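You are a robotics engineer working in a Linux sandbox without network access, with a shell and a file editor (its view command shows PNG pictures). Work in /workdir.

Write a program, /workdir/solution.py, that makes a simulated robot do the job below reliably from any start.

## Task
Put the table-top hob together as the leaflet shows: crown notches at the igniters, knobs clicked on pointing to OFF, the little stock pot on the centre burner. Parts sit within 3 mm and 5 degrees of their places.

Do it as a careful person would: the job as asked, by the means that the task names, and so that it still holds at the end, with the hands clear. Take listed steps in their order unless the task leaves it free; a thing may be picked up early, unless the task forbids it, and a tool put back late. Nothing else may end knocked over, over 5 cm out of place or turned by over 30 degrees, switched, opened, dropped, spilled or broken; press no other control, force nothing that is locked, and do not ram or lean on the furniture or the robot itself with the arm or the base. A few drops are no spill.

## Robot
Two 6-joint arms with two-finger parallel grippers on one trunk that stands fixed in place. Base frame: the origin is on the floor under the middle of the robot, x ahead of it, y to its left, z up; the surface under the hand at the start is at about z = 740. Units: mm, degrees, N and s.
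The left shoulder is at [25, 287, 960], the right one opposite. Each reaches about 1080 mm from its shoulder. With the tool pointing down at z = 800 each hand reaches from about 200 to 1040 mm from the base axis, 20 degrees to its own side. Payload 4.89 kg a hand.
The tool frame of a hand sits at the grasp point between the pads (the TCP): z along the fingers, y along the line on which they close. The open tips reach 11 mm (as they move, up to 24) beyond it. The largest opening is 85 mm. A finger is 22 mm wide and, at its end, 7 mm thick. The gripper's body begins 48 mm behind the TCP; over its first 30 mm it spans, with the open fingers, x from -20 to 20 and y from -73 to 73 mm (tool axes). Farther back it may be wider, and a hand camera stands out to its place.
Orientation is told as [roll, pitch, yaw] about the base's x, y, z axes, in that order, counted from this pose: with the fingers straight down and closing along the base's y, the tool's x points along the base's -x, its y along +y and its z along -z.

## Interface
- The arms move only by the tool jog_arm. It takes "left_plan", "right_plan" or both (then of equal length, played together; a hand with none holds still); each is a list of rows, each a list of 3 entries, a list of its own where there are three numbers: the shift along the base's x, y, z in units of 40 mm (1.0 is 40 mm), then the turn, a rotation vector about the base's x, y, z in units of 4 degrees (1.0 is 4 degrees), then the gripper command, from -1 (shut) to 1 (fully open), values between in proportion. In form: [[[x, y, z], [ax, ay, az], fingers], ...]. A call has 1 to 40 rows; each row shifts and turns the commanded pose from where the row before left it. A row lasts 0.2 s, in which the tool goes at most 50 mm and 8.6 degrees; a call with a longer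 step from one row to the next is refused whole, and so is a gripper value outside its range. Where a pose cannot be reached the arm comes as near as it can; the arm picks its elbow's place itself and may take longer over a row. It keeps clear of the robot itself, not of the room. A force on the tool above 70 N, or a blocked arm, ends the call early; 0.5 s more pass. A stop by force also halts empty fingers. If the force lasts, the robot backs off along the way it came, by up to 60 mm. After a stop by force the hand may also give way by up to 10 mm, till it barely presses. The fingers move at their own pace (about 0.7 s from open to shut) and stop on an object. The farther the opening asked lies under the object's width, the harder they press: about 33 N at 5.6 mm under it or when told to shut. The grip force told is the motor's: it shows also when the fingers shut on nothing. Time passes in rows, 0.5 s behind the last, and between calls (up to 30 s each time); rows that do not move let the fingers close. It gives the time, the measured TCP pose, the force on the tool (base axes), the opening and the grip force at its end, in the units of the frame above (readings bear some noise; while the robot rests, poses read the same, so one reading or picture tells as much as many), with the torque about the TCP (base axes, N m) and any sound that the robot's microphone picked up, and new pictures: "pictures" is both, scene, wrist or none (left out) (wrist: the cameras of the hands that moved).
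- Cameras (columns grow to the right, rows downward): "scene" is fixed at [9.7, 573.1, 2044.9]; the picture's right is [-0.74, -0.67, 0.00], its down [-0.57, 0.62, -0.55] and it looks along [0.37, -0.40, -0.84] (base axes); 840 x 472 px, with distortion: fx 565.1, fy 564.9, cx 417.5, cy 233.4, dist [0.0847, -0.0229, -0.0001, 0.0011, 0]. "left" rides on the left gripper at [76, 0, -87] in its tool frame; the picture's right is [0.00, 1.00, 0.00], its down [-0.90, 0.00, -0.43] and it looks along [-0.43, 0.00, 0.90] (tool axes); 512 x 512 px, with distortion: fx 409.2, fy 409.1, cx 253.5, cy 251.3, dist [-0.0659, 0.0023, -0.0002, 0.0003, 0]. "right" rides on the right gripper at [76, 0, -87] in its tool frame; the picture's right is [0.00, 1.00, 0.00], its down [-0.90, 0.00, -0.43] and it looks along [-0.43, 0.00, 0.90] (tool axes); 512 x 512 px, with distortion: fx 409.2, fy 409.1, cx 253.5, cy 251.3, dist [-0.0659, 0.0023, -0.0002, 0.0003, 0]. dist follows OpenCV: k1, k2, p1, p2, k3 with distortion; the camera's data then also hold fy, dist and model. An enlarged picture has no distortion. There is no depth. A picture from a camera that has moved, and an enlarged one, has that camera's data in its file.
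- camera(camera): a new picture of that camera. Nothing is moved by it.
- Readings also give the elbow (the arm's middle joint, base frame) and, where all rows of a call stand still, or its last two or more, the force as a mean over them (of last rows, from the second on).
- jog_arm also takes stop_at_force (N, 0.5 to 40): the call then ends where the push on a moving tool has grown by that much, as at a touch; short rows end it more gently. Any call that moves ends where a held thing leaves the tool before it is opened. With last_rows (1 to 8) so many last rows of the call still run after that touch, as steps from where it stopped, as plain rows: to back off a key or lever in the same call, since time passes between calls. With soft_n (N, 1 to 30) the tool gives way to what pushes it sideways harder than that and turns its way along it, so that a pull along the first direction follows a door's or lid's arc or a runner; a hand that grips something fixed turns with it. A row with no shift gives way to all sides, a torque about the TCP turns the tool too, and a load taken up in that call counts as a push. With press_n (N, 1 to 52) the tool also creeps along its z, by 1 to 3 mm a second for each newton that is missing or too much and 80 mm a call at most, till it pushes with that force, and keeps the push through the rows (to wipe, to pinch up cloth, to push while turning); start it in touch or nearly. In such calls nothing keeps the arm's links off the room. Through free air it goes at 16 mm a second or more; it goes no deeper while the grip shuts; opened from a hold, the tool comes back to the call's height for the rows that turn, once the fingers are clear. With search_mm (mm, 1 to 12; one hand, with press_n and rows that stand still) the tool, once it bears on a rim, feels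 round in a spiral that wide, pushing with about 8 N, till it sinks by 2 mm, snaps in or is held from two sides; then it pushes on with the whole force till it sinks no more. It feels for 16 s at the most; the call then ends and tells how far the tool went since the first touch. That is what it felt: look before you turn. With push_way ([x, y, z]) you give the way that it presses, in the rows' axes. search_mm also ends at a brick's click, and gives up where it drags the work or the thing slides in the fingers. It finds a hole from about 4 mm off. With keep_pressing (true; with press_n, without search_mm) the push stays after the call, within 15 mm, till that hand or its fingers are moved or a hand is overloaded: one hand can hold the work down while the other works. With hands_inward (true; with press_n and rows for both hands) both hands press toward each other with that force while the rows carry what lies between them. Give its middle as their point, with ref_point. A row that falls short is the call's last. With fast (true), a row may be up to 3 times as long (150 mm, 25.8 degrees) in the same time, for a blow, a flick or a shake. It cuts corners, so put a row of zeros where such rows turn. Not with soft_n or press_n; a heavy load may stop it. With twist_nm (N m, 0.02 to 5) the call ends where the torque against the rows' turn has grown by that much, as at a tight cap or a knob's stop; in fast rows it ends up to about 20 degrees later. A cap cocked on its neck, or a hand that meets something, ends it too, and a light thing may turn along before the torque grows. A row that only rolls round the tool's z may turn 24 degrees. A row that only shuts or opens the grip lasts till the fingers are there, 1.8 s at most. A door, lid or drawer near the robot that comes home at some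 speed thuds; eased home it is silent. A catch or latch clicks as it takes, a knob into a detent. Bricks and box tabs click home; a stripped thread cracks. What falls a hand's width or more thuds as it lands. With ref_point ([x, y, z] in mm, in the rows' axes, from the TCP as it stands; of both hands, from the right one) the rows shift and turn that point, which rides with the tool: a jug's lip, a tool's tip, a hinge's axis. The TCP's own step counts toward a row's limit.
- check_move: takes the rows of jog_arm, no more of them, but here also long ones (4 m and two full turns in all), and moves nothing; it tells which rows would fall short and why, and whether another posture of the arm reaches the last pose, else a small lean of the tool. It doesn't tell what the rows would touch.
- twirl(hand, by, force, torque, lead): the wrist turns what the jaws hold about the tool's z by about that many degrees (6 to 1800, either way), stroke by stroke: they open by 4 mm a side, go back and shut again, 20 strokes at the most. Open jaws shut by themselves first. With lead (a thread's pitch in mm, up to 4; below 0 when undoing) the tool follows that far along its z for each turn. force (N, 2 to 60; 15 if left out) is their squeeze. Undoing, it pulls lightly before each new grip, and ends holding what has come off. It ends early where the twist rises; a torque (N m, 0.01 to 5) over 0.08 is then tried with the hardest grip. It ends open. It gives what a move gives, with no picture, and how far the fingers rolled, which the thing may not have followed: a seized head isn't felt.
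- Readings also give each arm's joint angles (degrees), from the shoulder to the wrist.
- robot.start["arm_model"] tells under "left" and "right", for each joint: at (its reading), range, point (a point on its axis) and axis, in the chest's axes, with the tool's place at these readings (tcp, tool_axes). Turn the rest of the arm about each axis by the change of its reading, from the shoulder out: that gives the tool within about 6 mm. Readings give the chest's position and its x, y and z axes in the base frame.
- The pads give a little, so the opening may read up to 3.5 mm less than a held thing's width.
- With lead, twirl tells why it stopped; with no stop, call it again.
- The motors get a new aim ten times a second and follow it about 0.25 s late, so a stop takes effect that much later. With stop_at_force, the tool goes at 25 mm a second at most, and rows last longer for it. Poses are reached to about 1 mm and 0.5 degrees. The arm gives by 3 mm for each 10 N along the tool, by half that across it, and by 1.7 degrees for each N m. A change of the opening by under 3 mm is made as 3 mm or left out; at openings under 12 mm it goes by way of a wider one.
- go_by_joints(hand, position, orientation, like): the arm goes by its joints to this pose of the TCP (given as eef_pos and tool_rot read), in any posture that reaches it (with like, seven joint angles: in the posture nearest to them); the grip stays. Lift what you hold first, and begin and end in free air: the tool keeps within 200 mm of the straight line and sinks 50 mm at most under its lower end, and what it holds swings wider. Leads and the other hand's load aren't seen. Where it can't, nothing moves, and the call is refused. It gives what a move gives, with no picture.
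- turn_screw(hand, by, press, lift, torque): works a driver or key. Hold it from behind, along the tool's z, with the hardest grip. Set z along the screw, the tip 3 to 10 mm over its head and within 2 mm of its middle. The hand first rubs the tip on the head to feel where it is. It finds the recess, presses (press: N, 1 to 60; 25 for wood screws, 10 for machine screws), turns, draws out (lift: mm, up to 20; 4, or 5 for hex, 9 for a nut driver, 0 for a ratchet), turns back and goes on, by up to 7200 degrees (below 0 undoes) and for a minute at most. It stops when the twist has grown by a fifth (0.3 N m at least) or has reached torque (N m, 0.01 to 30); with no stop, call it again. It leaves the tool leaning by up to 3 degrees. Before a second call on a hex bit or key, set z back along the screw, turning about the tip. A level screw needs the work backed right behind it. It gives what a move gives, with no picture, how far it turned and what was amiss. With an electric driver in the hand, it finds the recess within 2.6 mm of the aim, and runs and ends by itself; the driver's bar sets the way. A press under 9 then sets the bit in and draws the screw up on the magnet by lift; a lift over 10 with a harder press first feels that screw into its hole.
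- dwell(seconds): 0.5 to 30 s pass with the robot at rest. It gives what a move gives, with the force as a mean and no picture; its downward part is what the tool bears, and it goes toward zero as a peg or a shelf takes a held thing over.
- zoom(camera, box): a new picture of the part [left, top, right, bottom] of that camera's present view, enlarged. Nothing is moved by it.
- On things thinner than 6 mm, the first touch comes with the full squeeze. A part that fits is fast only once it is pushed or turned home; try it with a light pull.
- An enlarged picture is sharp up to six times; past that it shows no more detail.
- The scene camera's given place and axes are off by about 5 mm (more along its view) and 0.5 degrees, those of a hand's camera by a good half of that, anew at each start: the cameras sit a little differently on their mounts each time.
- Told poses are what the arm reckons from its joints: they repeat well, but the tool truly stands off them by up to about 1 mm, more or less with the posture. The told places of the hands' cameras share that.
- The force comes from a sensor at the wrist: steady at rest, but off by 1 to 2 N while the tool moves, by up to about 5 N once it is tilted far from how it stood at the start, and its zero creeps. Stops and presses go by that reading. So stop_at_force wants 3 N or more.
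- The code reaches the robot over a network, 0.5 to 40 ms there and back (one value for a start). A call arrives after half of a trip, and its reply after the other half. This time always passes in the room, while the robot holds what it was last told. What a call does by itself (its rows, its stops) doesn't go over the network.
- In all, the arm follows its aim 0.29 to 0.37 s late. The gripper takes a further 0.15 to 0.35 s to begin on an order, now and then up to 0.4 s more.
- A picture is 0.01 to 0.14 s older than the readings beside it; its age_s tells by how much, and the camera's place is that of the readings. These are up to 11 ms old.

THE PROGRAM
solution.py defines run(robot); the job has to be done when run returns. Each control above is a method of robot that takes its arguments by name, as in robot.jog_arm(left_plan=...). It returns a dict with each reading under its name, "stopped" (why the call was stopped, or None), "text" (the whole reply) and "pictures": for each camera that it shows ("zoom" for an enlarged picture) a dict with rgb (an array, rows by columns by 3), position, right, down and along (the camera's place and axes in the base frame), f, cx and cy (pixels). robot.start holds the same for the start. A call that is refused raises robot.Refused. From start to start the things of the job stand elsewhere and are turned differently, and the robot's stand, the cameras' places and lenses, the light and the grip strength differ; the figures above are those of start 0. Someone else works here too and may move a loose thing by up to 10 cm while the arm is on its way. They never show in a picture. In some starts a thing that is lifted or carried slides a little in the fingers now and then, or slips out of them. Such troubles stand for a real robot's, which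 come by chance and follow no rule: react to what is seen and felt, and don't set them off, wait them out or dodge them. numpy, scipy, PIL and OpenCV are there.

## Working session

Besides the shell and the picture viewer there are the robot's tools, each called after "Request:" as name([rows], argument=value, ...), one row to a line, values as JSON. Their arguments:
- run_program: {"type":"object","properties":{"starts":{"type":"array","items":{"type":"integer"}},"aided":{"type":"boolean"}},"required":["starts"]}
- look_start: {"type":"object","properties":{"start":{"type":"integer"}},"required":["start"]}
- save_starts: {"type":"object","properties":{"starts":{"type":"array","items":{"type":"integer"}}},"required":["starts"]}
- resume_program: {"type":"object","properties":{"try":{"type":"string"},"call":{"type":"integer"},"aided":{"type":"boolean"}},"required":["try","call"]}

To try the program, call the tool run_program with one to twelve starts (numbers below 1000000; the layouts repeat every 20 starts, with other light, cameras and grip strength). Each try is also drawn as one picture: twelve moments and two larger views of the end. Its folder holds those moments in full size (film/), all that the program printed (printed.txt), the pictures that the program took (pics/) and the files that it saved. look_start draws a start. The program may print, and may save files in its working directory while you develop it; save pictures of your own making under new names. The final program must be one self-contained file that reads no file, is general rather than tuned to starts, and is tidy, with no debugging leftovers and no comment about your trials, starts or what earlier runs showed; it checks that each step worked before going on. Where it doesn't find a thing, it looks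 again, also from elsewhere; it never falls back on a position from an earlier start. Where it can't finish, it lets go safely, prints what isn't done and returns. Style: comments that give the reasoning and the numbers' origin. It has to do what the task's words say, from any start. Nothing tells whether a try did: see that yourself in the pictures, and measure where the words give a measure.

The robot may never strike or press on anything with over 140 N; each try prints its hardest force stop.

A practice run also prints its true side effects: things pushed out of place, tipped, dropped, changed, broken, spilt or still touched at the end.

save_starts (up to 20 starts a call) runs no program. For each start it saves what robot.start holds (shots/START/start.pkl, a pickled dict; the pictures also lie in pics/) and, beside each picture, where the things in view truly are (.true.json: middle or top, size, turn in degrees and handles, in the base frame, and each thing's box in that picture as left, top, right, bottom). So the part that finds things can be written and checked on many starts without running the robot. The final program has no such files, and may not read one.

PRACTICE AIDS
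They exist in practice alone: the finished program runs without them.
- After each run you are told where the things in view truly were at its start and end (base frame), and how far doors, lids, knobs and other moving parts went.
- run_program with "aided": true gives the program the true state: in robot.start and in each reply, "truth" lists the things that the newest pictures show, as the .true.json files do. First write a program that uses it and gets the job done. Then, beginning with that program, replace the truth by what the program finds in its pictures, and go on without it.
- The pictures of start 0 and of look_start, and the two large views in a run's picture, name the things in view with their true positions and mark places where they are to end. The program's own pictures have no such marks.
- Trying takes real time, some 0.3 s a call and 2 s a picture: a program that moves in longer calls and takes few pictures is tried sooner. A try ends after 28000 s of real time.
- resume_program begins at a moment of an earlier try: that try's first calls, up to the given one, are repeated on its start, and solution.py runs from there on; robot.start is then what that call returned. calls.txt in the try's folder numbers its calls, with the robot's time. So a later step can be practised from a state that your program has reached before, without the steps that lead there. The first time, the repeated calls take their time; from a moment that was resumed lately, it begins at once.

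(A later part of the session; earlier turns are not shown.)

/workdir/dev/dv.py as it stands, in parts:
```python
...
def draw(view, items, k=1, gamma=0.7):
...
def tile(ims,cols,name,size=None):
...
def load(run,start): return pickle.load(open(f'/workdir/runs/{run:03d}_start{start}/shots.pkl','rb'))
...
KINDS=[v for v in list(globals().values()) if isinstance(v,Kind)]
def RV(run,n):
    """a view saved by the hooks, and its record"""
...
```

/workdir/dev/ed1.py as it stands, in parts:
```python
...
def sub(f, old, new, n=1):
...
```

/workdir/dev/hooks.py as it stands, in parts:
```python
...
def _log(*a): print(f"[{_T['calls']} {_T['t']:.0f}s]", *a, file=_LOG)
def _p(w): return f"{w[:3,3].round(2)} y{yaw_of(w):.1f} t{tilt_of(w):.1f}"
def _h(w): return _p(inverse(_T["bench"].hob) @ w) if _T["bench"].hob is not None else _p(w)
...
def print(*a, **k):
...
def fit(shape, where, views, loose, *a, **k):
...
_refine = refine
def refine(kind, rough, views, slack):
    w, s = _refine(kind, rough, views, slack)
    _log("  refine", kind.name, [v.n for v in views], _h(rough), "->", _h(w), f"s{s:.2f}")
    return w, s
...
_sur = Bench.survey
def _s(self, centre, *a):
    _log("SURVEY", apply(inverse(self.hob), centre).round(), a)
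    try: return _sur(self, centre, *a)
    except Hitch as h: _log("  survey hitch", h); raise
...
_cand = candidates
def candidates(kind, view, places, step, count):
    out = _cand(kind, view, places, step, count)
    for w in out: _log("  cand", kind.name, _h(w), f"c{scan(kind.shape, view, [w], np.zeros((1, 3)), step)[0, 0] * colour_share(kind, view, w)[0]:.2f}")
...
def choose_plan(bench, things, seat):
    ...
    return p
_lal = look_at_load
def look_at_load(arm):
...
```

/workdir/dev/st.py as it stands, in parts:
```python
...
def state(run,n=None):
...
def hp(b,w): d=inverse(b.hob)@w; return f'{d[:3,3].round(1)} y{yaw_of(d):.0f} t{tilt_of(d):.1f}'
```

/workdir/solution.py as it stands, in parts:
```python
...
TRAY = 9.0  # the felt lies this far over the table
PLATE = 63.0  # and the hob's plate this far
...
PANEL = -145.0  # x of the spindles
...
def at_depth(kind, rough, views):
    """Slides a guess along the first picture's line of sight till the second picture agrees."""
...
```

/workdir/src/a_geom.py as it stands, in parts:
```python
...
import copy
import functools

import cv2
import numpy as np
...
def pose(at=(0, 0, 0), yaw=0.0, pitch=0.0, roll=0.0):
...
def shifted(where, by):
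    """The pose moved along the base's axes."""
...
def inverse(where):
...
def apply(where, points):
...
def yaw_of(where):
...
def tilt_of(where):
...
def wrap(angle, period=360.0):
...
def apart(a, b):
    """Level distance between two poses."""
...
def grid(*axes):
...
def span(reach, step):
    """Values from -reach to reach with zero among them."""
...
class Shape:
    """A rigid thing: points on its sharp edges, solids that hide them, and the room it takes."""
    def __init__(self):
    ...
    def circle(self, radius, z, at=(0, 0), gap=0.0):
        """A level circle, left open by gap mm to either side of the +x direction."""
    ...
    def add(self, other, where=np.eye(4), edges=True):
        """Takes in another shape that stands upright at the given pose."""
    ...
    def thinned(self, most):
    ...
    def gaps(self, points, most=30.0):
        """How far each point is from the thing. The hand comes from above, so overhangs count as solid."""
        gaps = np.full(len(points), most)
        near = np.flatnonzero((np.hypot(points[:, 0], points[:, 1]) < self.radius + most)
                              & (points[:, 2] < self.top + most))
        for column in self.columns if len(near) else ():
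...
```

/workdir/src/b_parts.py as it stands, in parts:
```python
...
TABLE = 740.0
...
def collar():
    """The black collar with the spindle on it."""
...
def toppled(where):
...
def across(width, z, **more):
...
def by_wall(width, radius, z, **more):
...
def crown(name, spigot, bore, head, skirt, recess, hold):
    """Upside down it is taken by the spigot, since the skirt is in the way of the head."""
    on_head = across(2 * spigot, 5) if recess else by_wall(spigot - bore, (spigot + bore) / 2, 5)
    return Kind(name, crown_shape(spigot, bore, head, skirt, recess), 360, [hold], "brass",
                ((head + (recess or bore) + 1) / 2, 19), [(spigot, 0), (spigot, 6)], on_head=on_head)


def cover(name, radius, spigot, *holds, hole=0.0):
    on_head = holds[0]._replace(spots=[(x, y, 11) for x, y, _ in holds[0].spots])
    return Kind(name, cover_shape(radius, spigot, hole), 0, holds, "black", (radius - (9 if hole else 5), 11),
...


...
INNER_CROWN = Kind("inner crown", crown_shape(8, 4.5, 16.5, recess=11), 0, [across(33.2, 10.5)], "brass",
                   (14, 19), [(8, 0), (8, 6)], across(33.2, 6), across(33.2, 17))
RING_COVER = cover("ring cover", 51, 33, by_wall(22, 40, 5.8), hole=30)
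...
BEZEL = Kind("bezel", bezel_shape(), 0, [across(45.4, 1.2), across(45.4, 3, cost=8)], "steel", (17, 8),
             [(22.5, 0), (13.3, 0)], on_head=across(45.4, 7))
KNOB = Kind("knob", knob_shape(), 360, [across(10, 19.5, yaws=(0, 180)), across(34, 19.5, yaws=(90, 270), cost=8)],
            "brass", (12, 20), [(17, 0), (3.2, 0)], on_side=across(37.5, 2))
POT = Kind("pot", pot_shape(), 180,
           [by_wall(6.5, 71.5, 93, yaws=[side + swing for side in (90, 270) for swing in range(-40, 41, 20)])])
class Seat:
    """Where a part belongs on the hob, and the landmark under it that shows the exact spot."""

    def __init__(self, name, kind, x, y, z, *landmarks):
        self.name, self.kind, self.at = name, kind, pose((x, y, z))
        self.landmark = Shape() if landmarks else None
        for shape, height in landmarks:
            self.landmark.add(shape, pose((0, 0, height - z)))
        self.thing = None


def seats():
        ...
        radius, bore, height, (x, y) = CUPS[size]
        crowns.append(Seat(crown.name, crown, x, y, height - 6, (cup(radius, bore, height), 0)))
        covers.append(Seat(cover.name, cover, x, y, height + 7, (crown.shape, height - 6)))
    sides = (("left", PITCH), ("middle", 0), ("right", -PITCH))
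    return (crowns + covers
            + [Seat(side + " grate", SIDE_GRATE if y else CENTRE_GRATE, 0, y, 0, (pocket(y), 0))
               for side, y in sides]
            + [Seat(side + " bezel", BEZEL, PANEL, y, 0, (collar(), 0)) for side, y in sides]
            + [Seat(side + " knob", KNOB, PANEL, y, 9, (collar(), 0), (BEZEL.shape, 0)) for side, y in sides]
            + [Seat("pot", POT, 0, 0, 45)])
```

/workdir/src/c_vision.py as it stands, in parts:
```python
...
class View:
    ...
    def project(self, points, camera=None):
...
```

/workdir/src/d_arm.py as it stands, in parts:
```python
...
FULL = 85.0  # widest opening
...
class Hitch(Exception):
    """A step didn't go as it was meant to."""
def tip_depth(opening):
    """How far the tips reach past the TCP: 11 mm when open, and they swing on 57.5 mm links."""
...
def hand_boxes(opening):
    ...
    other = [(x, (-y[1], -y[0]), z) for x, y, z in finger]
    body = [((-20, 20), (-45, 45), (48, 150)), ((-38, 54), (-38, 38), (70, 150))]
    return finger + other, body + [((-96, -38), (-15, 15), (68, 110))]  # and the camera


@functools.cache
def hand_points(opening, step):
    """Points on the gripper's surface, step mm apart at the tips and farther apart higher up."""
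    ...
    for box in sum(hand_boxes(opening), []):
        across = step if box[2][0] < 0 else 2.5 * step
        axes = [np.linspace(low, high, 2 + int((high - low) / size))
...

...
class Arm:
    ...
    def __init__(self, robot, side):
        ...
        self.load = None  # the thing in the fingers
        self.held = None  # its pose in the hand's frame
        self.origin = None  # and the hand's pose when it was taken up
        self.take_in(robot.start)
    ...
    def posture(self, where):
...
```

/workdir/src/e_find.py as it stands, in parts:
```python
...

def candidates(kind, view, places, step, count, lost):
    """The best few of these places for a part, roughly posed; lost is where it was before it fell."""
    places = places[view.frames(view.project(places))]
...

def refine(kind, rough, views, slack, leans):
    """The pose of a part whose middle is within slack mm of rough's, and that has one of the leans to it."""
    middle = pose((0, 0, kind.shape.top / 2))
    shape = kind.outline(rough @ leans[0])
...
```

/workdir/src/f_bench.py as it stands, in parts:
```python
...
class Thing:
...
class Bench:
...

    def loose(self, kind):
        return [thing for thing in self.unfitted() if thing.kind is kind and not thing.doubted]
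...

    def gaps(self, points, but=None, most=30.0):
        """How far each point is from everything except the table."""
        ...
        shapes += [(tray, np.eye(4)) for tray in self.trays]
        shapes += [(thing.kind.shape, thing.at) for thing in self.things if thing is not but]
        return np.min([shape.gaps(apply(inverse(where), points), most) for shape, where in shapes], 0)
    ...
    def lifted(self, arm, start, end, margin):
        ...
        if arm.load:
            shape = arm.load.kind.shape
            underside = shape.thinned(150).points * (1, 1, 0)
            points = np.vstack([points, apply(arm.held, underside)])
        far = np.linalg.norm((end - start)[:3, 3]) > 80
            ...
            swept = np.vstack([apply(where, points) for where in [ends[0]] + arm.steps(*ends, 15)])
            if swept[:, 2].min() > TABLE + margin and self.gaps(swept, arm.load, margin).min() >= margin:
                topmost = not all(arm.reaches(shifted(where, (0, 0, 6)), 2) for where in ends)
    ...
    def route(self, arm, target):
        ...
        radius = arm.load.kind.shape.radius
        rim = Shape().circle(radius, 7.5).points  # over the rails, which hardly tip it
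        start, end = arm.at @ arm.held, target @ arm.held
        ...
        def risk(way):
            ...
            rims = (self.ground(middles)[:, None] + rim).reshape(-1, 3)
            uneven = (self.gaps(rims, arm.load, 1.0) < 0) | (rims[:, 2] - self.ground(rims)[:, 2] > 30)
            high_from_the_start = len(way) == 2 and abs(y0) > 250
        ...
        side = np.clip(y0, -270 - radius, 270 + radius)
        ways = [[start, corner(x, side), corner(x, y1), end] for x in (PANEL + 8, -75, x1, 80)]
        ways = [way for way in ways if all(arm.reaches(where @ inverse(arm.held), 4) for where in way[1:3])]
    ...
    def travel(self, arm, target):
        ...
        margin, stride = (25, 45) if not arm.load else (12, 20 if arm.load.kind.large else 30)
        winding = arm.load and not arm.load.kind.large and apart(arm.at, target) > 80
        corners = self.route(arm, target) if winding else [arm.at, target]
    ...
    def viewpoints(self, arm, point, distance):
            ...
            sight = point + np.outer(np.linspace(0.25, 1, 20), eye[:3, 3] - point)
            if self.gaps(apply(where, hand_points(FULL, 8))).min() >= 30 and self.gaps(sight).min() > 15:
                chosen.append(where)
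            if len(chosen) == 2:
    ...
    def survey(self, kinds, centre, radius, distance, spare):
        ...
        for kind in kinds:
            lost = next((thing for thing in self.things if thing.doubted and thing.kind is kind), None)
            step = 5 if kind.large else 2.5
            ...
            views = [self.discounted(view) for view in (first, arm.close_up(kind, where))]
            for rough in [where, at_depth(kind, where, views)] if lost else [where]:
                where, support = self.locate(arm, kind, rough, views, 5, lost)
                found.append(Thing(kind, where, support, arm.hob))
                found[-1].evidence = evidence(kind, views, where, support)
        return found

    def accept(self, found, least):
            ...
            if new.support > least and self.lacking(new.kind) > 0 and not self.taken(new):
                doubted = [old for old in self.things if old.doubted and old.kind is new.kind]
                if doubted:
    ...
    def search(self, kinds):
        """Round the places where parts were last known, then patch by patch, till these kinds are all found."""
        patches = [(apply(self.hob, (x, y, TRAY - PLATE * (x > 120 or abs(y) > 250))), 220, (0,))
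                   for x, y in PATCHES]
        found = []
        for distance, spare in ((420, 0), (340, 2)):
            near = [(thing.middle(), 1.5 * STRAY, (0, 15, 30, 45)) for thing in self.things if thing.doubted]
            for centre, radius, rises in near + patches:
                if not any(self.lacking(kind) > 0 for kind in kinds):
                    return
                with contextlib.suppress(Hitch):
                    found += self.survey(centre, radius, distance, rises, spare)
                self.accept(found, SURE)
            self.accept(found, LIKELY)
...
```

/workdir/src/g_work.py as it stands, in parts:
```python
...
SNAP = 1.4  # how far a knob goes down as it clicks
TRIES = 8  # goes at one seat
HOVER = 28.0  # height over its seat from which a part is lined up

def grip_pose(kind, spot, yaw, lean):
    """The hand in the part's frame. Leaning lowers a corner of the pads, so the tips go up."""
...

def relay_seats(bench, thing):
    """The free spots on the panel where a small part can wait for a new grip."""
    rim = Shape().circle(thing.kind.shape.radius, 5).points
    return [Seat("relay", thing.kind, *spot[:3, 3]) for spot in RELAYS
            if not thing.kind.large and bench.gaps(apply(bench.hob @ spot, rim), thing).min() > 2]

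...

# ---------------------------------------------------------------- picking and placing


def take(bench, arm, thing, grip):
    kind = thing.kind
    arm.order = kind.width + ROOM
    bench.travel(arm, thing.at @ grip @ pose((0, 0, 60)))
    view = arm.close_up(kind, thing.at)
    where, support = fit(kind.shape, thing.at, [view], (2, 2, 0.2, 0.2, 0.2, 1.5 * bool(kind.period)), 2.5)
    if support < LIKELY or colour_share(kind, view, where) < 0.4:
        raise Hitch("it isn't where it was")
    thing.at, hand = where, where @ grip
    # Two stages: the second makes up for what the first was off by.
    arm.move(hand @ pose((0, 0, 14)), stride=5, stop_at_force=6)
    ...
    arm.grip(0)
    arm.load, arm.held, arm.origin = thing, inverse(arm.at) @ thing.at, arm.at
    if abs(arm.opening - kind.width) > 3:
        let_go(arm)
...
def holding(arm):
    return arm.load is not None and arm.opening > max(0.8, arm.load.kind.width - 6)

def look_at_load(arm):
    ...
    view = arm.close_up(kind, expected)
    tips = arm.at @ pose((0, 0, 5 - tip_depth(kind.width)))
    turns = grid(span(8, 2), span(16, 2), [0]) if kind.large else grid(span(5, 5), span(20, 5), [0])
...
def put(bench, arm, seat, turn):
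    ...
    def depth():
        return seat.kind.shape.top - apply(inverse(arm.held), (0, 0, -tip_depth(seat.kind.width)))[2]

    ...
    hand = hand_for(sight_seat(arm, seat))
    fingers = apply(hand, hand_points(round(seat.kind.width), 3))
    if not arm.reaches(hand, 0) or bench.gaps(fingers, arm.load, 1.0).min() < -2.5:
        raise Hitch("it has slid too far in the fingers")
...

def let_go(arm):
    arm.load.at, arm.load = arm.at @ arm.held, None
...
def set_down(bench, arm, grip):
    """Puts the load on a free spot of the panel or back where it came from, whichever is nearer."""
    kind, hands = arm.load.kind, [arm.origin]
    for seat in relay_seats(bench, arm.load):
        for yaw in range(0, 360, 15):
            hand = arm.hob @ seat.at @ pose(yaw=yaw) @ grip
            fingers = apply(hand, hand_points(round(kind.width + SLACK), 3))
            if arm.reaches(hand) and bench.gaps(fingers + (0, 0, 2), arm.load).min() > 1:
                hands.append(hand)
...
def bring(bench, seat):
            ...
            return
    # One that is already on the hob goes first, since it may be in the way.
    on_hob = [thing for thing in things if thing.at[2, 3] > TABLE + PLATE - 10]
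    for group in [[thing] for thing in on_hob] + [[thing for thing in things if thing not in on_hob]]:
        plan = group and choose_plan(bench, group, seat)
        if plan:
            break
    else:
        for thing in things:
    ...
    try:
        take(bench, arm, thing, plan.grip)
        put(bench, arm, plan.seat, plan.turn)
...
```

```bash
cd /workdir && cat bak/src022/*.py > solution.py && cat dev/ed1.py dev/dv.py && cat > /tmp/ed.py <<'EOF'
exec(open('/workdir/dev/ed1.py').read())
sub('src/a_geom.py', '''        near = np.flatnonzero((np.hypot(points[:, 0], points[:, 1]) < self.radius + most)
                              & (points[:, 2] < self.top + most))''', '''        near = np.flatnonzero((np.hypot(points[:, 0], points[:, 1]) < self.radius + most)
                              & (points[:, 2] < self.top + most) & (points[:, 2] > -PLATE - 1))''')
sub('src/d_arm.py', '''    body = [((-20, 20), (-45, 45), (48, 150)), ((-38, 54), (-38, 38), (70, 150))]
    return finger + other, body + [((-96, -38), (-15, 15), (68, 110))]  # and the camera''',
'''    body = [((-20, 20), (-45, 45), (48, 150)),
            ((-43, 59), (-43, 43), (65, 150)),  # from here on with 5 mm to spare
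            ((-101, -43), (-20, 20), (63, 115)),  # camera
            ((-65, 65), (-65, 65), (150, 330))]  # wrist
    return finger + other, body''')
sub('src/d_arm.py', "across = step if box[2][0] < 0 else 2.5 * step", "across = step if box[2][0] < 0 else step * max(2.5, box[2][0] / 25)")
sub('src/d_arm.py', '''        self.held = None  # its pose in the hand's frame
''', '''        self.width = None  # how thick it is between them
        self.held = None  # its pose in the hand's frame
''')
f='src/f_bench.py'
sub(f, 'def gaps(self, points, but=None, most=30.0):', 'def gaps(self, points, but=(), most=30.0):')
sub(f, 'for thing in self.things if thing is not but]', 'for thing in self.things if thing not in but]')
sub(f, '''            shape = arm.load.kind.shape
            underside = shape.thinned(150).points * (1, 1, 0)
            points = np.vstack([points, apply(arm.held, underside)])''', '''            edges = arm.load.kind.shape.thinned(150).points
            points = np.vstack([points, apply(arm.held, edges), apply(arm.held, edges * (1, 1, 0))])''')
sub(f, 'self.gaps(swept, arm.load, margin)', 'self.gaps(swept, [arm.load], margin)')
sub(f, 'self.gaps(rims, arm.load, 1.0)', 'self.gaps(rims, [arm.load], 1.0)')
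sub(f, "rim = Shape().circle(radius, 7.5).points  # over the rails, which hardly tip it", "rim = Shape().circle(radius + 8, 7.5).points  # it drifts as it falls; the 6 mm rails hardly tip it")
sub(f, "for x in (PANEL + 8, -75, x1, 80)]", "for x in (PANEL + 8, -95, x1, 80)]")
sub(f, "winding = arm.load and not arm.load.kind.large and apart(arm.at, target) > 80", "winding = arm.load and not arm.load.kind.large and apart(arm.at, target) > 80 and tilt_of(arm.held) < 33")
sub(f, '''    def loose(self, kind):''', '''    def doubted(self):
        return [thing for thing in self.things if thing.doubted]

    def loose(self, kind):''')
sub(f, '''            if self.gaps(apply(where, hand_points(FULL, 8))).min() >= 30 and self.gaps(sight).min() > 15:
                chosen.append(where)''', '''            if self.gaps(apply(where, hand_points(FULL, 8))).min() >= 30:
                chosen += [where] * bool(self.gaps(sight, self.doubted()).min() > 15)''')
sub(f, "lost = next((thing for thing in self.things if thing.doubted and thing.kind is kind), None)", "lost = next((thing for thing in self.doubted() if thing.kind is kind), None)")
sub(f, '''            for rough in [where, at_depth(kind, where, views)] if lost else [where]:
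                where, support = self.locate(arm, kind, rough, views, 5, lost)
                found.append(Thing(kind, where, support, arm.hob))
                found[-1].evidence = evidence(kind, views, where, support)
''', '''            options = [self.locate(arm, kind, rough, views, 5, lost)
                       for rough in ([where, at_depth(kind, where, views)] if lost else [where])]
            found.append(Thing(kind, *max(options, key=lambda option: evidence(kind, views, *option)), arm.hob))
''')
sub(f, "doubted = [old for old in self.things if old.doubted and old.kind is new.kind]", "doubted = [old for old in self.doubted() if old.kind is new.kind]")
sub(f, '''        patches = [(apply(self.hob, (x, y, TRAY - PLATE * (x > 120 or abs(y) > 250))), 220, (0,))
                   for x, y in PATCHES]
''', '''        patches = [(apply(self.hob, (x, y, TRAY - PLATE * (x > 120 or abs(y) > 250))), 220) for x, y in PATCHES]
''')
sub(f, '''            near = [(thing.middle(), 1.5 * STRAY, (0, 15, 30, 45)) for thing in self.things if thing.doubted]
            for centre, radius, rises in near + patches:
                if not any(self.lacking(kind) > 0 for kind in kinds):
                    return
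                with contextlib.suppress(Hitch):
                    found += self.survey(centre, radius, distance, rises, spare)
''', '''            near = [(thing.middle(), 1.5 * STRAY) for thing in self.doubted() if thing.kind in kinds]
            for centre, radius in near + patches:
                lacking = [kind for kind in dict.fromkeys(kinds) if self.lacking(kind) > 0]
                if not lacking:
                    return
                with contextlib.suppress(Hitch):
                    found += self.survey(lacking, centre, radius, distance, spare)
''')
EOF
python3 /tmp/ed.py
```

```text
import re
def sub(f, old, new, n=1):
    p=f'/workdir/src/{f}.py'; s=open(p).read()
    assert s.count(old)>=1, (f, old)
    assert n!=1 or s.count(old)==1, (f, old, s.count(old))
    open(p,'w').write(s.replace(old,new))
import sys,glob,pickle,os,json
exec(''.join(open(f).read() for f in sorted(glob.glob('/workdir/src/*.py'))))
from scipy.optimize import least_squares
np.set_printoptions(precision=2,suppress=True,linewidth=160)
def shots(run): return pickle.load(open(glob.glob(f'/workdir/runs/{run:03d}_*/shots.pkl')[0],'rb'))
def draw(view, items, k=1, gamma=0.7):
    im=(255*(view.rgb/255)**gamma).astype(np.uint8)[...,::-1].copy()
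    im=cv2.resize(im,None,fx=k,fy=k,interpolation=cv2.INTER_CUBIC)
    im[cv2.resize(view.blocked,None,fx=k,fy=k,interpolation=cv2.INTER_NEAREST)>0]//=2
    for shape,where in items:
        i,p,n=view.edges_of(shape,where)
        if not len(i): continue
        o,s=view.crossings(p,n,3); hit=(s*(np.abs(o)<1.3)).max(1)
        for q,h in zip(p,hit):
            cv2.circle(im,tuple(np.round(((q+.5)*k-.5)*8).astype(int)),8,(0,255,0) if h>.4 else (255,0,255),-1,cv2.LINE_AA,3)
    return im
def tile(ims,cols,name,size=None):
    if size: ims=[cv2.resize(i,None,fx=size/max(i.shape[:2]),fy=size/max(i.shape[:2]),interpolation=cv2.INTER_AREA) for i in ims]
    H=max(i.shape[0] for i in ims);W=max(i.shape[1] for i in ims)
    ims=[cv2.copyMakeBorder(i,0,H-i.shape[0],0,W-i.shape[1],0) for i in ims]
    while len(ims)%cols: ims.append(ims[0]*0)
    cv2.imwrite(name,np.vstack([np.hstack(ims[i:i+cols]) for i in range(0,len(ims),cols)]))
def locate(shape,where,view,r=6,zs=(0,),step=0.7):
    sh=grid(span(r,step),span(r,step),zs); sc=scan(shape,view,[where],sh,step)[0]
    return shifted(where,sh[sc.argmax()])
def bundle(build, x0, prior, groups, sig=(3,2,1.5,1,1,0.8)):
    """build(x)-> list per view of (view, shape, where, camera pose)"""
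    x=np.array(x0,float)
    for s in sig:
        obs=[]
        for v,sh,w,cam in build(x):
            v.pose=cam
            i,p,n=v.edges_of(sh,w); o,st=v.crossings(p,n,3*s+1)
            wt=st*np.exp(-.5*(o/s)**2); wt/=wt.sum(1,keepdims=True)+.15
            obs.append((i,p,n,(wt*o).sum(1)/(wt.sum(1)+1e-9),np.sqrt(wt.sum(1))))
        def res(x):
            r=[(((v.project(apply(w,sh.points[i]),cam)-p)*n).sum(1)-o)*wt for (v,sh,w,cam),(i,p,n,o,wt) in zip(build(x),obs)]
            return np.concatenate(r+[(x-x0)/prior])
        r0=res(x); J=np.array([(res(x+1e-3*e)-r0)/1e-3 for e in np.eye(len(x))]).T
        x=x-np.linalg.lstsq(J,r0,rcond=None)[0]
    return x, np.sqrt(np.mean(res(x)**2)), np.sqrt(np.diag(np.linalg.inv(J.T@J)))
def load(run,start): return pickle.load(open(f'/workdir/runs/{run:03d}_start{start}/shots.pkl','rb'))
def VV(S,k):
    p=S[k]; return View(p,S['mount_'+p['hand']],p['blocked'].copy())
SETS=[(8,0),(8,12)]+[(9,s) for s in (21,23,26,28,30,33,38,39)]
def plane(v,W,o,eu,ev,ur,vr,k,tick=5):
    """rectify onto plane; u to the right, v up"""
    us=np.arange(ur[0],ur[1],1/k); vs=np.arange(vr[1],vr[0],-1/k)
    P=np.array(o,float)+us[None,:,None]*np.array(eu,float)+vs[:,None,None]*np.array(ev,float)
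    im=cv2.remap(v.rgb,v.project(apply(W,P)).astype(np.float32),None,cv2.INTER_LINEAR); im=(255*(im/255)**.6).astype(np.uint8)[...,::-1].copy(); ov=im.copy()
    if not tick: return im
    for t in np.arange(np.ceil(ur[0]/tick)*tick,ur[1],tick):
        c=int(round((t-ur[0])*k)); cv2.line(ov,(c,0),(c,9999),(255,255,0),1); cv2.putText(im,f'{t:.0f}',(c+1,len(vs)-3),0,.33,(0,0,255),1)
    for t in np.arange(np.ceil(vr[0]/tick)*tick,vr[1],tick):
        c=int(round((vr[1]-t)*k)); cv2.line(ov,(0,c),(9999,c),(255,255,0),1); cv2.putText(im,f'{t:.0f}',(1,c-2),0,.33,(0,0,255),1)
    return cv2.addWeighted(im,.8,ov,.2,0)
import re
TRUTH={}
for l in open('/workdir/all_truth.txt'):
    if l.startswith('=='): _s=int(l.split()[1]); TRUTH[_s]=[]; continue
    m=re.match(r'\s+(.*?) \[(.*?)\] \[(.*?)\] (\S+)(.*)',l)
    n=m[1].replace('burner ','').replace('knob bezel','bezel').replace('little stock ','').replace('ringed ','').replace('brass control ','')
    c=np.array(eval(m[2]),float); c[2]-=eval(m[3])[2]/2
    TRUTH[_s].append((n,c,float(m[4])+90))
KINDS=[v for v in list(globals().values()) if isinstance(v,Kind)]
def RV(run,n):
    """a view saved by the hooks, and its record"""
    d=run if os.path.isdir(str(run)) else glob.glob(f'/workdir/runs/{run}*')[0]
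    r=pickle.load(open(f'{d}/v/{n}.pkl','rb')); t=r['told']
    v=View(dict(rgb=cv2.imread(f'{d}/v/{n}.png')[...,::-1],f=r['f'],cx=r['centre'][0],cy=r['centre'][1],right=t[:3,0],down=t[:3,1],along=t[:3,2],position=t[:3,3]),r['mount'])
    for ranges in hand_boxes(r['opening'])[0]: v.cover(apply(r['at'],grid(*ranges)))
    v.r=r
    return vTraceback (most recent call last):
  File "/tmp/ed.py", line 2, in <module>
    sub('src/a_geom.py', '''        near = np.flatnonzero((np.hypot(points[:, 0], points[:, 1]) < self.radius + most)
    ~~~^^^^^^^^^^^^^^^^^^^^^^^^^^^^^^^^^^^^^^^^^^^^^^^^^^^^^^^^^^^^^^^^^^^^^^^^^^^^^^^^^^^^^^^^^^^^^^^^^^^^^^^^^^^^^^
                                  & (points[:, 2] < self.top + most))''', '''        near = np.flatnonzero((np.hypot(points[:, 0], points[:, 1]) < self.radius + most)
                                  ^^^^^^^^^^^^^^^^^^^^^^^^^^^^^^^^^^^^^^^^^^^^^^^^^^^^^^^^^^^^^^^^^^^^^^^^^^^^^^^^^^^^^^^^^^^^^^^^^^^^^^^^^^^^^^^^^^^^^^^^^^^^^^^^^^^^
                                  & (points[:, 2] < self.top + most) & (points[:, 2] > -PLATE - 1))''')
                                  ^^^^^^^^^^^^^^^^^^^^^^^^^^^^^^^^^^^^^^^^^^^^^^^^^^^^^^^^^^^^^^^^^^^^^
  File "<string>", line 3, in sub
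FileNotFoundError: [Errno 2] No such file or directory: '/workdir/src/src/a_geom.py.py'
```

```bash
cd /workdir && sed -i "s#'src/\([a-z_]*\)\.py'#'\1'#g; s#and tilt_of(arm.held) < 33#and not toppled(arm.load.at)#" /tmp/ed.py && python3 /tmp/ed.py && cat > /tmp/ed2.py <<'EOF'
exec(open('/workdir/dev/ed1.py').read())
f='b_parts'
sub(f, '''    on_head = across(2 * spigot, 5) if recess else by_wall(spigot - bore, (spigot + bore) / 2, 5)
''', '''    on_head = across(2 * spigot, 1) if recess else by_wall(spigot - bore, (spigot + bore) / 2, 1)
''')
sub(f, "spots=[(x, y, 11) for x, y, _ in holds[0].spots])", "spots=[(x, y, 6.5) for x, y, _ in holds[0].spots])")
sub(f, "across(33.2, 6), across(33.2, 17))", "across(33.2, 9), across(33.2, 13))")
sub(f, "on_head=across(45.4, 7))", "on_head=across(45.4, 3.3))")
sub(f, "on_side=across(37.5, 2))", "on_side=across(37.5, 5))")

f='g_work'
s=open('/workdir/src/g_work.py').read()
a=s.index('def grip_pose'); b=s.index('def relay_seats')
s=s[:a]+'''Plan = collections.namedtuple("Plan", "merit arm thing width grip seat turn")


def grip_pose(kind, width, spot, yaw, lean):
    """The hand in the part's frame. Leaning lowers a corner of the pads, so the tips go up."""
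    rise = 8 * abs(np.sin(np.radians(lean)))
    cant = -CANT * np.sign(spot[1]) if kind is POT else 0
    return pose(yaw=yaw) @ pose(np.add(spot, (0, 0, rise)), 0, lean, cant) @ pose((0, 0, tip_depth(width)))


def hover_pose(kind, hand):
    """Over the seat and a little beyond it, so that the camera sees it past the part."""
    beyond = 0 if kind.large else 11 if kind in (BEZEL, KNOB) else kind.shape.radius  # the panel is narrow
    return shifted(hand, pose(yaw=yaw_of(hand))[:3, 0] * beyond + (0, 0, HOVER))


def rate(bench, arm, thing, hand, width, opening):
    """How well the hand gets at the thing from that pose, with the fingers opening mm wider; or None."""
    if not (arm.reaches(hand) and arm.reaches(shifted(hand, (0, 0, 130 if thing.kind is POT else 80)))):
        return None
    cloud = apply(hand, np.vstack([hand_points(round(width + extra), 3) for extra in (0, opening)]))
    gap = bench.gaps(cloud, [thing], 1.0).min()
    if gap <= -1 or cloud[:, 2].min() < TABLE - 0.5:
        return None
    # The tips always end close over something, so room at the sides is judged 6 mm higher.
    room = bench.gaps(cloud + (0, 0, 6), [thing], 6.0).min()
    troubles = sum(1 + 2 * (abs(wrap(yaw_of(hand) - yaw_of(old))) < 25)
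                   for which, old in bench.mishaps if which is arm and apart(hand, old) < 60)
    return 4 * gap + room - abs(arm.posture(hand)[1]) / 90 - troubles


def rate_grips(bench, arm, thing, where, hold, lean, opening):
    """The grips with which this arm gets at the thing if it stands there: (spot, yaw, merit, hand)."""
    grips = []
    for spot, yaw in itertools.product(hold.spots, hold.yaws):
        hand = where @ grip_pose(thing.kind, hold.width, spot, yaw, lean)
        if opening == ROOM or arm.reaches(hover_pose(thing.kind, hand)):
            grips.append((spot, yaw, rate(bench, arm, thing, hand, hold.width, opening), hand))
    return [grip for grip in grips if grip[2] is not None]


def plans(bench, things, seat, lean):
    """Every way to bring one of the things to the seat in one go."""
    kind = seat.kind
    for arm, hold in itertools.product(bench.arms, kind.holds):
        puts = rate_grips(bench, arm, things[0], arm.hob @ seat.at, hold, lean, SLACK)
        for thing in things if puts else ():
            for spot, yaw, merit, hand in rate_grips(bench, arm, thing, thing.at, hold, lean, ROOM):
                # The camera should see a crown's notch.
                merit -= 2 * np.cos(np.radians(yaw)) * (kind.period == 360) + abs(lean) / 4 + hold.cost
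                grip = grip_pose(kind, hold.width, spot, yaw, lean)
                for put_spot, put_yaw, put_merit, put in puts:
                    if put_spot == spot and (put_yaw - yaw) % (kind.period or 1) == 0:
                        yield Plan(merit + put_merit - abs(arm.spin(hand, put)) / 90,
                                   arm, thing, hold.width, grip, seat, put_yaw - yaw)


'''+s[b:]
open('/workdir/src/g_work.py','w').write(s)
sub(f, "bench.gaps(apply(bench.hob @ spot, rim), thing)", "bench.gaps(apply(bench.hob @ spot, rim), [thing])")
sub(f, '''def take(bench, arm, thing, grip):
    kind = thing.kind
    arm.order = kind.width + ROOM
    bench.travel(arm, thing.at @ grip @ pose((0, 0, 60)))
    view = arm.close_up(kind, thing.at)
    where, support = fit(kind.shape, thing.at, [view], (2, 2, 0.2, 0.2, 0.2, 1.5 * bool(kind.period)), 2.5)
    if support < LIKELY or colour_share(kind, view, where) < 0.4:
        raise Hitch("it isn't where it was")
    thing.at, hand = where, where @ grip
''', '''def take(bench, plan):
    arm, thing, kind = plan.arm, plan.thing, plan.thing.kind
    arm.order = plan.width + ROOM
    bench.travel(arm, thing.at @ plan.grip @ pose((0, 0, 60)))
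    if not toppled(thing.at):  # for those the hand leans too far to see well
        view = arm.close_up(kind, thing.at)
        where, support = fit(kind.shape, thing.at, [view], (2, 2, 0.2, 0.2, 0.2, 1.5 * bool(kind.period)), 2.5)
        if support < LIKELY or colour_share(kind, view, where) < 0.4:
            raise Hitch("it isn't where it was")
        thing.at = where
    hand = thing.at @ plan.grip
''')
sub(f, '''    arm.load, arm.held, arm.origin = thing, inverse(arm.at) @ thing.at, arm.at
    if abs(arm.opening - kind.width) > 3:''', '''    arm.load, arm.width, arm.held, arm.origin = thing, plan.width, inverse(arm.at) @ thing.at, arm.at
    if abs(arm.opening - plan.width) > 3:''')
sub(f, "max(0.8, arm.load.kind.width - 6)", "max(0.8, arm.width - 6)")
sub(f, "5 - tip_depth(kind.width)", "5 - tip_depth(arm.width)")
sub(f, "-tip_depth(seat.kind.width)", "-tip_depth(arm.width)")
sub(f, "hand_points(round(seat.kind.width), 3))", "hand_points(round(arm.width), 3))")
sub(f, "bench.gaps(fingers, arm.load, 1.0)", "bench.gaps(fingers, [arm.load], 1.0)")
sub(f, '''    kind, hands = arm.load.kind, [arm.origin]
''', '''    hands = [arm.origin]
''')
sub(f, "round(kind.width + SLACK)", "round(arm.width + SLACK)")
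sub(f, "bench.gaps(fingers + (0, 0, 2), arm.load)", "bench.gaps(fingers + (0, 0, 2), [arm.load])")
sub(f, "take(bench, arm, thing, plan.grip)", "take(bench, plan)")
sub('a_geom', "import functools\n", "import functools\nimport itertools\n")
EOF
python3 /tmp/ed2.py
```

```text
(no output)
```

```bash
cd /workdir && cat > /tmp/ed3.py <<'EOF'
exec(open('/workdir/dev/ed1.py').read())
f='b_parts'
sub(f, '''    def __init__(self, name, kind, x, y, z, *landmarks):
        self.name, self.kind, self.at = name, kind, pose((x, y, z))
''', '''    def __init__(self, name, kind, at, *landmarks):
        self.name, self.kind, self.at = name, kind, at
''')
sub(f, "pose((0, 0, height - z))", "pose((0, 0, height - at[2, 3]))")
sub(f, "crown, x, y, height - 6, (cup", "crown, pose((x, y, height - 6)), (cup")
sub(f, "cover, x, y, height + 7, (crown", "cover, pose((x, y, height + 7)), (crown")
sub(f, "CENTRE_GRATE, 0, y, 0, (pocket", "CENTRE_GRATE, pose((0, y, 0)), (pocket")
sub(f, "BEZEL, PANEL, y, 0, (collar", "BEZEL, pose((PANEL, y, 0)), (collar")
sub(f, '''KNOB, PANEL, y, 9, (collar(), 0), (BEZEL.shape, 0)) for side, y in sides]''', '''KNOB, pose((PANEL, y, 9)), (collar(), 0), (BEZEL.shape, 0))
               for side, y in sides]''')
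sub(f, 'Seat("pot", POT, 0, 0, 45)', 'Seat("pot", POT, pose((0, 0, 45)))')
f='g_work'
sub(f, 'Seat("relay", thing.kind, *spot[:3, 3])', 'Seat("relay", thing.kind, spot)')
sub(f, '''# ---------------------------------------------------------------- picking and placing
''', '''def free_spots(bench, thing):
    """A few spots on the felt with room for the part to fall over, the roomiest and nearest first."""
    spots = bench.ground(grid(span(800, 25), span(800, 25), [0]) + thing.at[:3, 3])
    spots = spots[spots[:, 2] == TABLE + TRAY]
    around = grid(span(60, 10), span(60, 10), [3])
    points = (spots[:, None] + around).reshape(-1, 3)
    free = (bench.gaps(points, [thing], 1.0) > 0) & (bench.ground(points)[:, 2] == TABLE + TRAY)
    room = np.where(free.reshape(-1, len(around)), 70, np.hypot(*around[:, :2].T)).min(1)
    merits = np.where(room > thing.kind.shape.radius + 10,
                      room - np.linalg.norm(spots - thing.at[:3, 3], axis=1) / 20, -np.inf)
    chosen = []
    while len(chosen) < 6 and np.isfinite(merits).any():
        chosen.append(spots[merits.argmax()])
        merits[np.linalg.norm(spots - chosen[-1], axis=1) < 60] = -np.inf
    return chosen


def tippings(bench, arm, thing, hold, lean, tilt, spots):
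    """Ways to take a fallen part with the hand at this lean to its axis, and set it down at this tilt."""
    # The spot of the hold comes 3 mm inside the pads' leading corner.
    corner = pose((-8 * np.sign(round(np.sin(np.radians(2 * lean)), 3)), 0, tip_depth(hold.width) - 3))
    picks = []
    for spot, yaw in itertools.product(hold.spots, hold.yaws):
        hand = thing.at @ pose(yaw=yaw) @ pose(spot, 0, lean) @ corner
        if tilt_of(hand) < STEEPEST and abs(hand[2, 1]) < 0.14:  # it turns about a level closing line
            picks.append((rate(bench, arm, thing, hand, hold.width, ROOM), yaw, hand))
    picks = [pick for pick in picks if pick[0] is not None]
    if not picks:
        return
    merit, yaw, hand = max(picks, key=lambda pick: pick[0])
    grip = inverse(thing.at) @ hand
    for (rank, spot), heading in itertools.product(enumerate(spots), range(0, 360, 45)):
        turned = pose(yaw=heading, pitch=-np.copysign(tilt, lean)) @ pose(yaw=-yaw)
        points = apply(turned, thing.kind.fallen.points)
        end = shifted(turned, spot - (*points.mean(0)[:2], points[:, 2].min()))
        put_merit = rate(bench, arm, thing, end @ grip, hold.width, SLACK)
        if put_merit is not None:
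            cost = rank + abs(arm.spin(hand, end @ grip)) / 90 + max(tilt_of(hand), tilt_of(end @ grip)) / 4
            yield Plan(merit + put_merit - cost, arm, thing, hold.width, grip,
                       Seat("felt", thing.kind, inverse(arm.hob) @ end), 0)


def choose_tipping(bench, thing):
    """A plan in which the hand leans one way to take a fallen part and the other way to set it down.

    Over flat ground that makes 105 degrees or so. It stands up a part that lies on its side, and takes
    one that is upside down past its balance (at 85 degrees or so), so that it falls upright. Where the
    hand has no room to lean, the part is only moved into the open.
    """
    kind, now = thing.kind, tilt_of(thing.at)
    hold, tilts = (kind.on_side, (0, 12, 24)) if kind.on_side and now < 140 else (kind.on_head, (60, 72, 78))
    spots = free_spots(bench, thing)
    for tilt in tilts + (now,) if hold else ():
        options = [plan for arm in bench.arms for lean in span(180, 4) if abs(abs(lean) - tilt) < STEEPEST
                   for plan in tippings(bench, arm, thing, hold, lean, tilt, spots)]
        if options:
            return max(options, key=lambda plan: plan.merit)
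    return None


# ---------------------------------------------------------------- picking and placing
''')
sub(f, "TRIES = 8", "STEEPEST = 70.0  # the hand's greatest lean; past it the forearm would come near the table\nTRIES = 8")
sub(f, '''def let_go(arm):''', '''def tip_over(bench, arm, seat):
    """Turns a fallen part over in the air and lets it go where it touches down."""
    hand = arm.hob @ seat.at @ inverse(arm.held)
    bench.travel(arm, shifted(hand, (0, 0, 15)))
    arm.feel(shifted(hand, (0, 0, -4)), stride=2, stop_at_force=4)
    arm.load.doubted = True  # it settles as it will
    let_go(arm)


def let_go(arm):''')
sub(f, '''    # One that is already on the hob goes first, since it may be in the way.
    on_hob = [thing for thing in things if thing.at[2, 3] > TABLE + PLATE - 10]
    for group in [[thing] for thing in on_hob] + [[thing for thing in things if thing not in on_hob]]:
        plan = group and choose_plan(bench, group, seat)
        if plan:
            break
''', '''    # One that has fallen over or is already on the hob goes first, since it may be in the way.
    first = [thing for thing in things if toppled(thing.at) or thing.at[2, 3] > TABLE + PLATE - 10]
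    for group in filter(None, [[thing] for thing in first] + [[thing for thing in things if thing not in first]]):
        plan = choose_tipping(bench, group[0]) if toppled(group[0].at) else choose_plan(bench, group, seat)
        if plan:
            break
''')
sub(f, '''        take(bench, plan)
        put(''', '''        take(bench, plan)
        if toppled(thing.at):
            tip_over(bench, arm, plan.seat)
            return
        put(''')
EOF
python3 /tmp/ed3.py
python3 - <<'EOF'
import re
p='/workdir/dev/hooks.py'; s=open(p).read()
s=s.replace('''def refine(kind, rough, views, slack):
    w, s = _refine(kind, rough, views, slack)
    _log("  refine", kind.name, [v.n for v in views], _h(rough), "->", _h(w), f"s{s:.2f}")''','''def refine(kind, rough, views, slack, leans):
    w, s = _refine(kind, rough, views, slack, leans)
    _log("  refine", kind.name, [v.n for v in views], _h(rough), "->", _h(w), f"s{s:.2f} e{evidence(kind, views, w, s):.0f}")''')
s=s.replace('''def _s(self, centre, *a):
    _log("SURVEY", apply(inverse(self.hob), centre).round(), a)
    try: return _sur(self, centre, *a)''','''def _s(self, kinds, centre, *a):
    _log("SURVEY", apply(inverse(self.hob), centre).round(), a, [k.name for k in kinds][:3])
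    try: return _sur(self, kinds, centre, *a)''')
s=s.replace('''def candidates(kind, view, places, step, count):
    out = _cand(kind, view, places, step, count)''','''def candidates(kind, view, places, step, count, lost):
    out = _cand(kind, view, places, step, count, lost)''')
s=s.replace('''_lal = look_at_load''','''_ct = choose_tipping
def choose_tipping(bench, thing):
    t = time.process_time(); p = _ct(bench, thing)
    if p is None: _log("NOTIP", thing.kind.name, _h(thing.at), f"cpu {time.process_time()-t:.1f}"); return p
    _log("TIP", thing.kind.name, p.arm.side, _h(thing.at), "hand", _h(thing.at @ p.grip), "->", _p(p.seat.at), "hand", _p(p.seat.at @ p.grip), f"merit {p.merit:.1f} cpu {time.process_time()-t:.1f}")
    return p
_lal = look_at_load''')
open(p,'w').write(s)
EOF
cat > /tmp/t1.py <<'EOF'
exec(open('/workdir/dev/st.py').read())
K={k.name:k for k in KINDS}
for run,ns,name in (('022_start48',(730,734),'knob'),('022_start42',(296,300),'inner cover'),('022_start51',(457,459),'small cover')):
    sts=sorted(int(os.path.basename(f)[:-4]) for f in glob.glob(f'/workdir/runs/{run}/state/*.pkl'))
    b=state(run,max(n for n in sts if n<ns[0]))
    l=[l for l in open(f'/workdir/runs/{run}/log.txt') if f'[{ns[0]}, {ns[1]}]' in l and 'refine' in l][0]; print(l.strip())
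    m=re.search(r'refine (.*?) \[(\d+), (\d+)\] \[(.*?)\] y(\S+) t',l)
    r=b.hob@pose([float(x) for x in m[4].split()],float(m[5])); r=pose(r[:3,3],yaw_of(r))
    V=[b.discounted(RV(f'/workdir/runs/{run}',n)) for n in ns]; kind=K[name]; arm=b.arms[V[0].r['side']=='right']
    t=time.time()
    opts=[b.locate(arm,kind,x,V,5,True) for x in (r,at_depth(kind,r,V))]
    for w,s in opts: print('  ',hp(b,w),round(s,2),round(evidence(kind,V,w,s)))
    w,s=max(opts,key=lambda o:evidence(kind,V,*o)); print('  t',time.time()-t)
    th=Thing(kind,w,s,arm.hob); b.accept([th],LIKELY)
    t=time.time(); p=choose_tipping(b,th)
    print('  ', p and (p.arm.side,hp(b,th.at@p.grip),'->',hp(b,b.hob@p.seat.at),hp(b,b.hob@p.seat.at@p.grip),p.merit), time.time()-t)
EOF
OMP_NUM_THREADS=1 python3 /tmp/t1.py
```

```text
[734 1367s]   refine knob [730, 734] [ -95.97 -312.37  -62.78] y150.1 t0.1 -> [ -92.77 -312.85  -63.21] y157.9 t3.6 s0.22
   [-105.9 -303.8  -38. ] y158 t90.1 0.56 155
   [-105.9 -303.7  -37.8] y-30 t90.1 0.54 143
  t 8.197380065917969
   ('right', '[ -84.3 -316.1  -30.1] y-34 t46.3', '->', '[218.5  -2.6 -53.5] y-75 t0.1', '[218.5 -10.6 -28.7] y90 t44.0', np.float64(1.0114130868678135)) 4.006543874740601
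[300 467s]   refine inner cover [296, 300] [ 78.01 -46.89  15.95] y0.1 t0.2 -> [ 81.06 -42.89   7.69] y0.9 t29.0 s0.34
   [ 79.3 -45.4  13.9] y80 t177.9 0.67 149
   [ 79.3 -45.4  14. ] y-137 t177.9 0.67 149
  t 0.5431044101715088
   ('right', '[ 90.6 -56.8  21.8] y-45 t70.0', '->', '[   1.1 -424.4  -40.7] y-60 t59.8', '[  -9.1 -434.6  -30.2] y45 t48.2', np.float64(-21.869539501332365)) 3.7353999614715576
[459 786s]   refine small cover [457, 459] [ 67.98 -24.78   1.27] y0.2 t0.2 -> [ 76.26 -31.    -3.31] y0.2 t9.2 s0.58
   [ 76.2 -29.   14.6] y-143 t175.5 0.67 156
   [ 76.2 -28.9  14.7] y-8 t175.0 0.68 160
  t 0.6252684593200684
   ('right', '[ 81.5 -26.4  27.2] y15 t7.9', '->', '[  77.8 -353.8  -40.5] y-167 t175.0', '[  84.3 -353.8  -28.3] y0 t3.0', np.float64(17.600987476073374)) 27.146525859832764
```

```bash
cd /workdir && cat > /tmp/t2.py <<'EOF'
exec(open('/workdir/dev/st.py').read())
K={k.name:k for k in KINDS}; ims=[]
for run,ns,name in (('022_start48',(730,734),'knob'),('022_start42',(296,300),'inner cover'),('022_start51',(457,459),'small cover')):
    sts=sorted(int(os.path.basename(f)[:-4]) for f in glob.glob(f'/workdir/runs/{run}/state/*.pkl'))
    b=state(run,max(n for n in sts if n<ns[0]))
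    l=[l for l in open(f'/workdir/runs/{run}/log.txt') if f'[{ns[0]}, {ns[1]}]' in l and 'refine' in l][0]
    m=re.search(r'refine (.*?) \[(\d+), (\d+)\] \[(.*?)\] y(\S+) t',l)
    r=b.hob@pose([float(x) for x in m[4].split()],float(m[5])); r=pose(r[:3,3],yaw_of(r))
    V=[b.discounted(RV(f'/workdir/runs/{run}',n)) for n in ns]; kind=K[name]; arm=b.arms[V[0].r['side']=='right']
    w,s=b.locate(arm,kind,r,V,5,True); print(hp(b,w), (inverse(arm.hob)@w)[:3,3])
    for v in V:
        v.blocked[:]=0
        im=draw(v,[(kind.fallen,w)],2); c=(v.project(apply(w,(0,0,kind.shape.top/2)))*2).astype(int)
        ims.append(cv2.getRectSubPix(im,(500,500),tuple(map(float,c))))
tile(ims[::2]+ims[1::2],3,'/tmp/o.png')
EOF
OMP_NUM_THREADS=1 python3 /tmp/t2.py
```

```text
[-105.9 -303.8  -38. ] y158 t90.1 [-105.9  -303.82  -38.05]
[ 79.3 -45.4  13.9] y80 t177.9 [ 78.75 -46.08  13.02]
[ 76.2 -29.   14.6] y-143 t175.5 [ 76.   -29.59  13.37]
```

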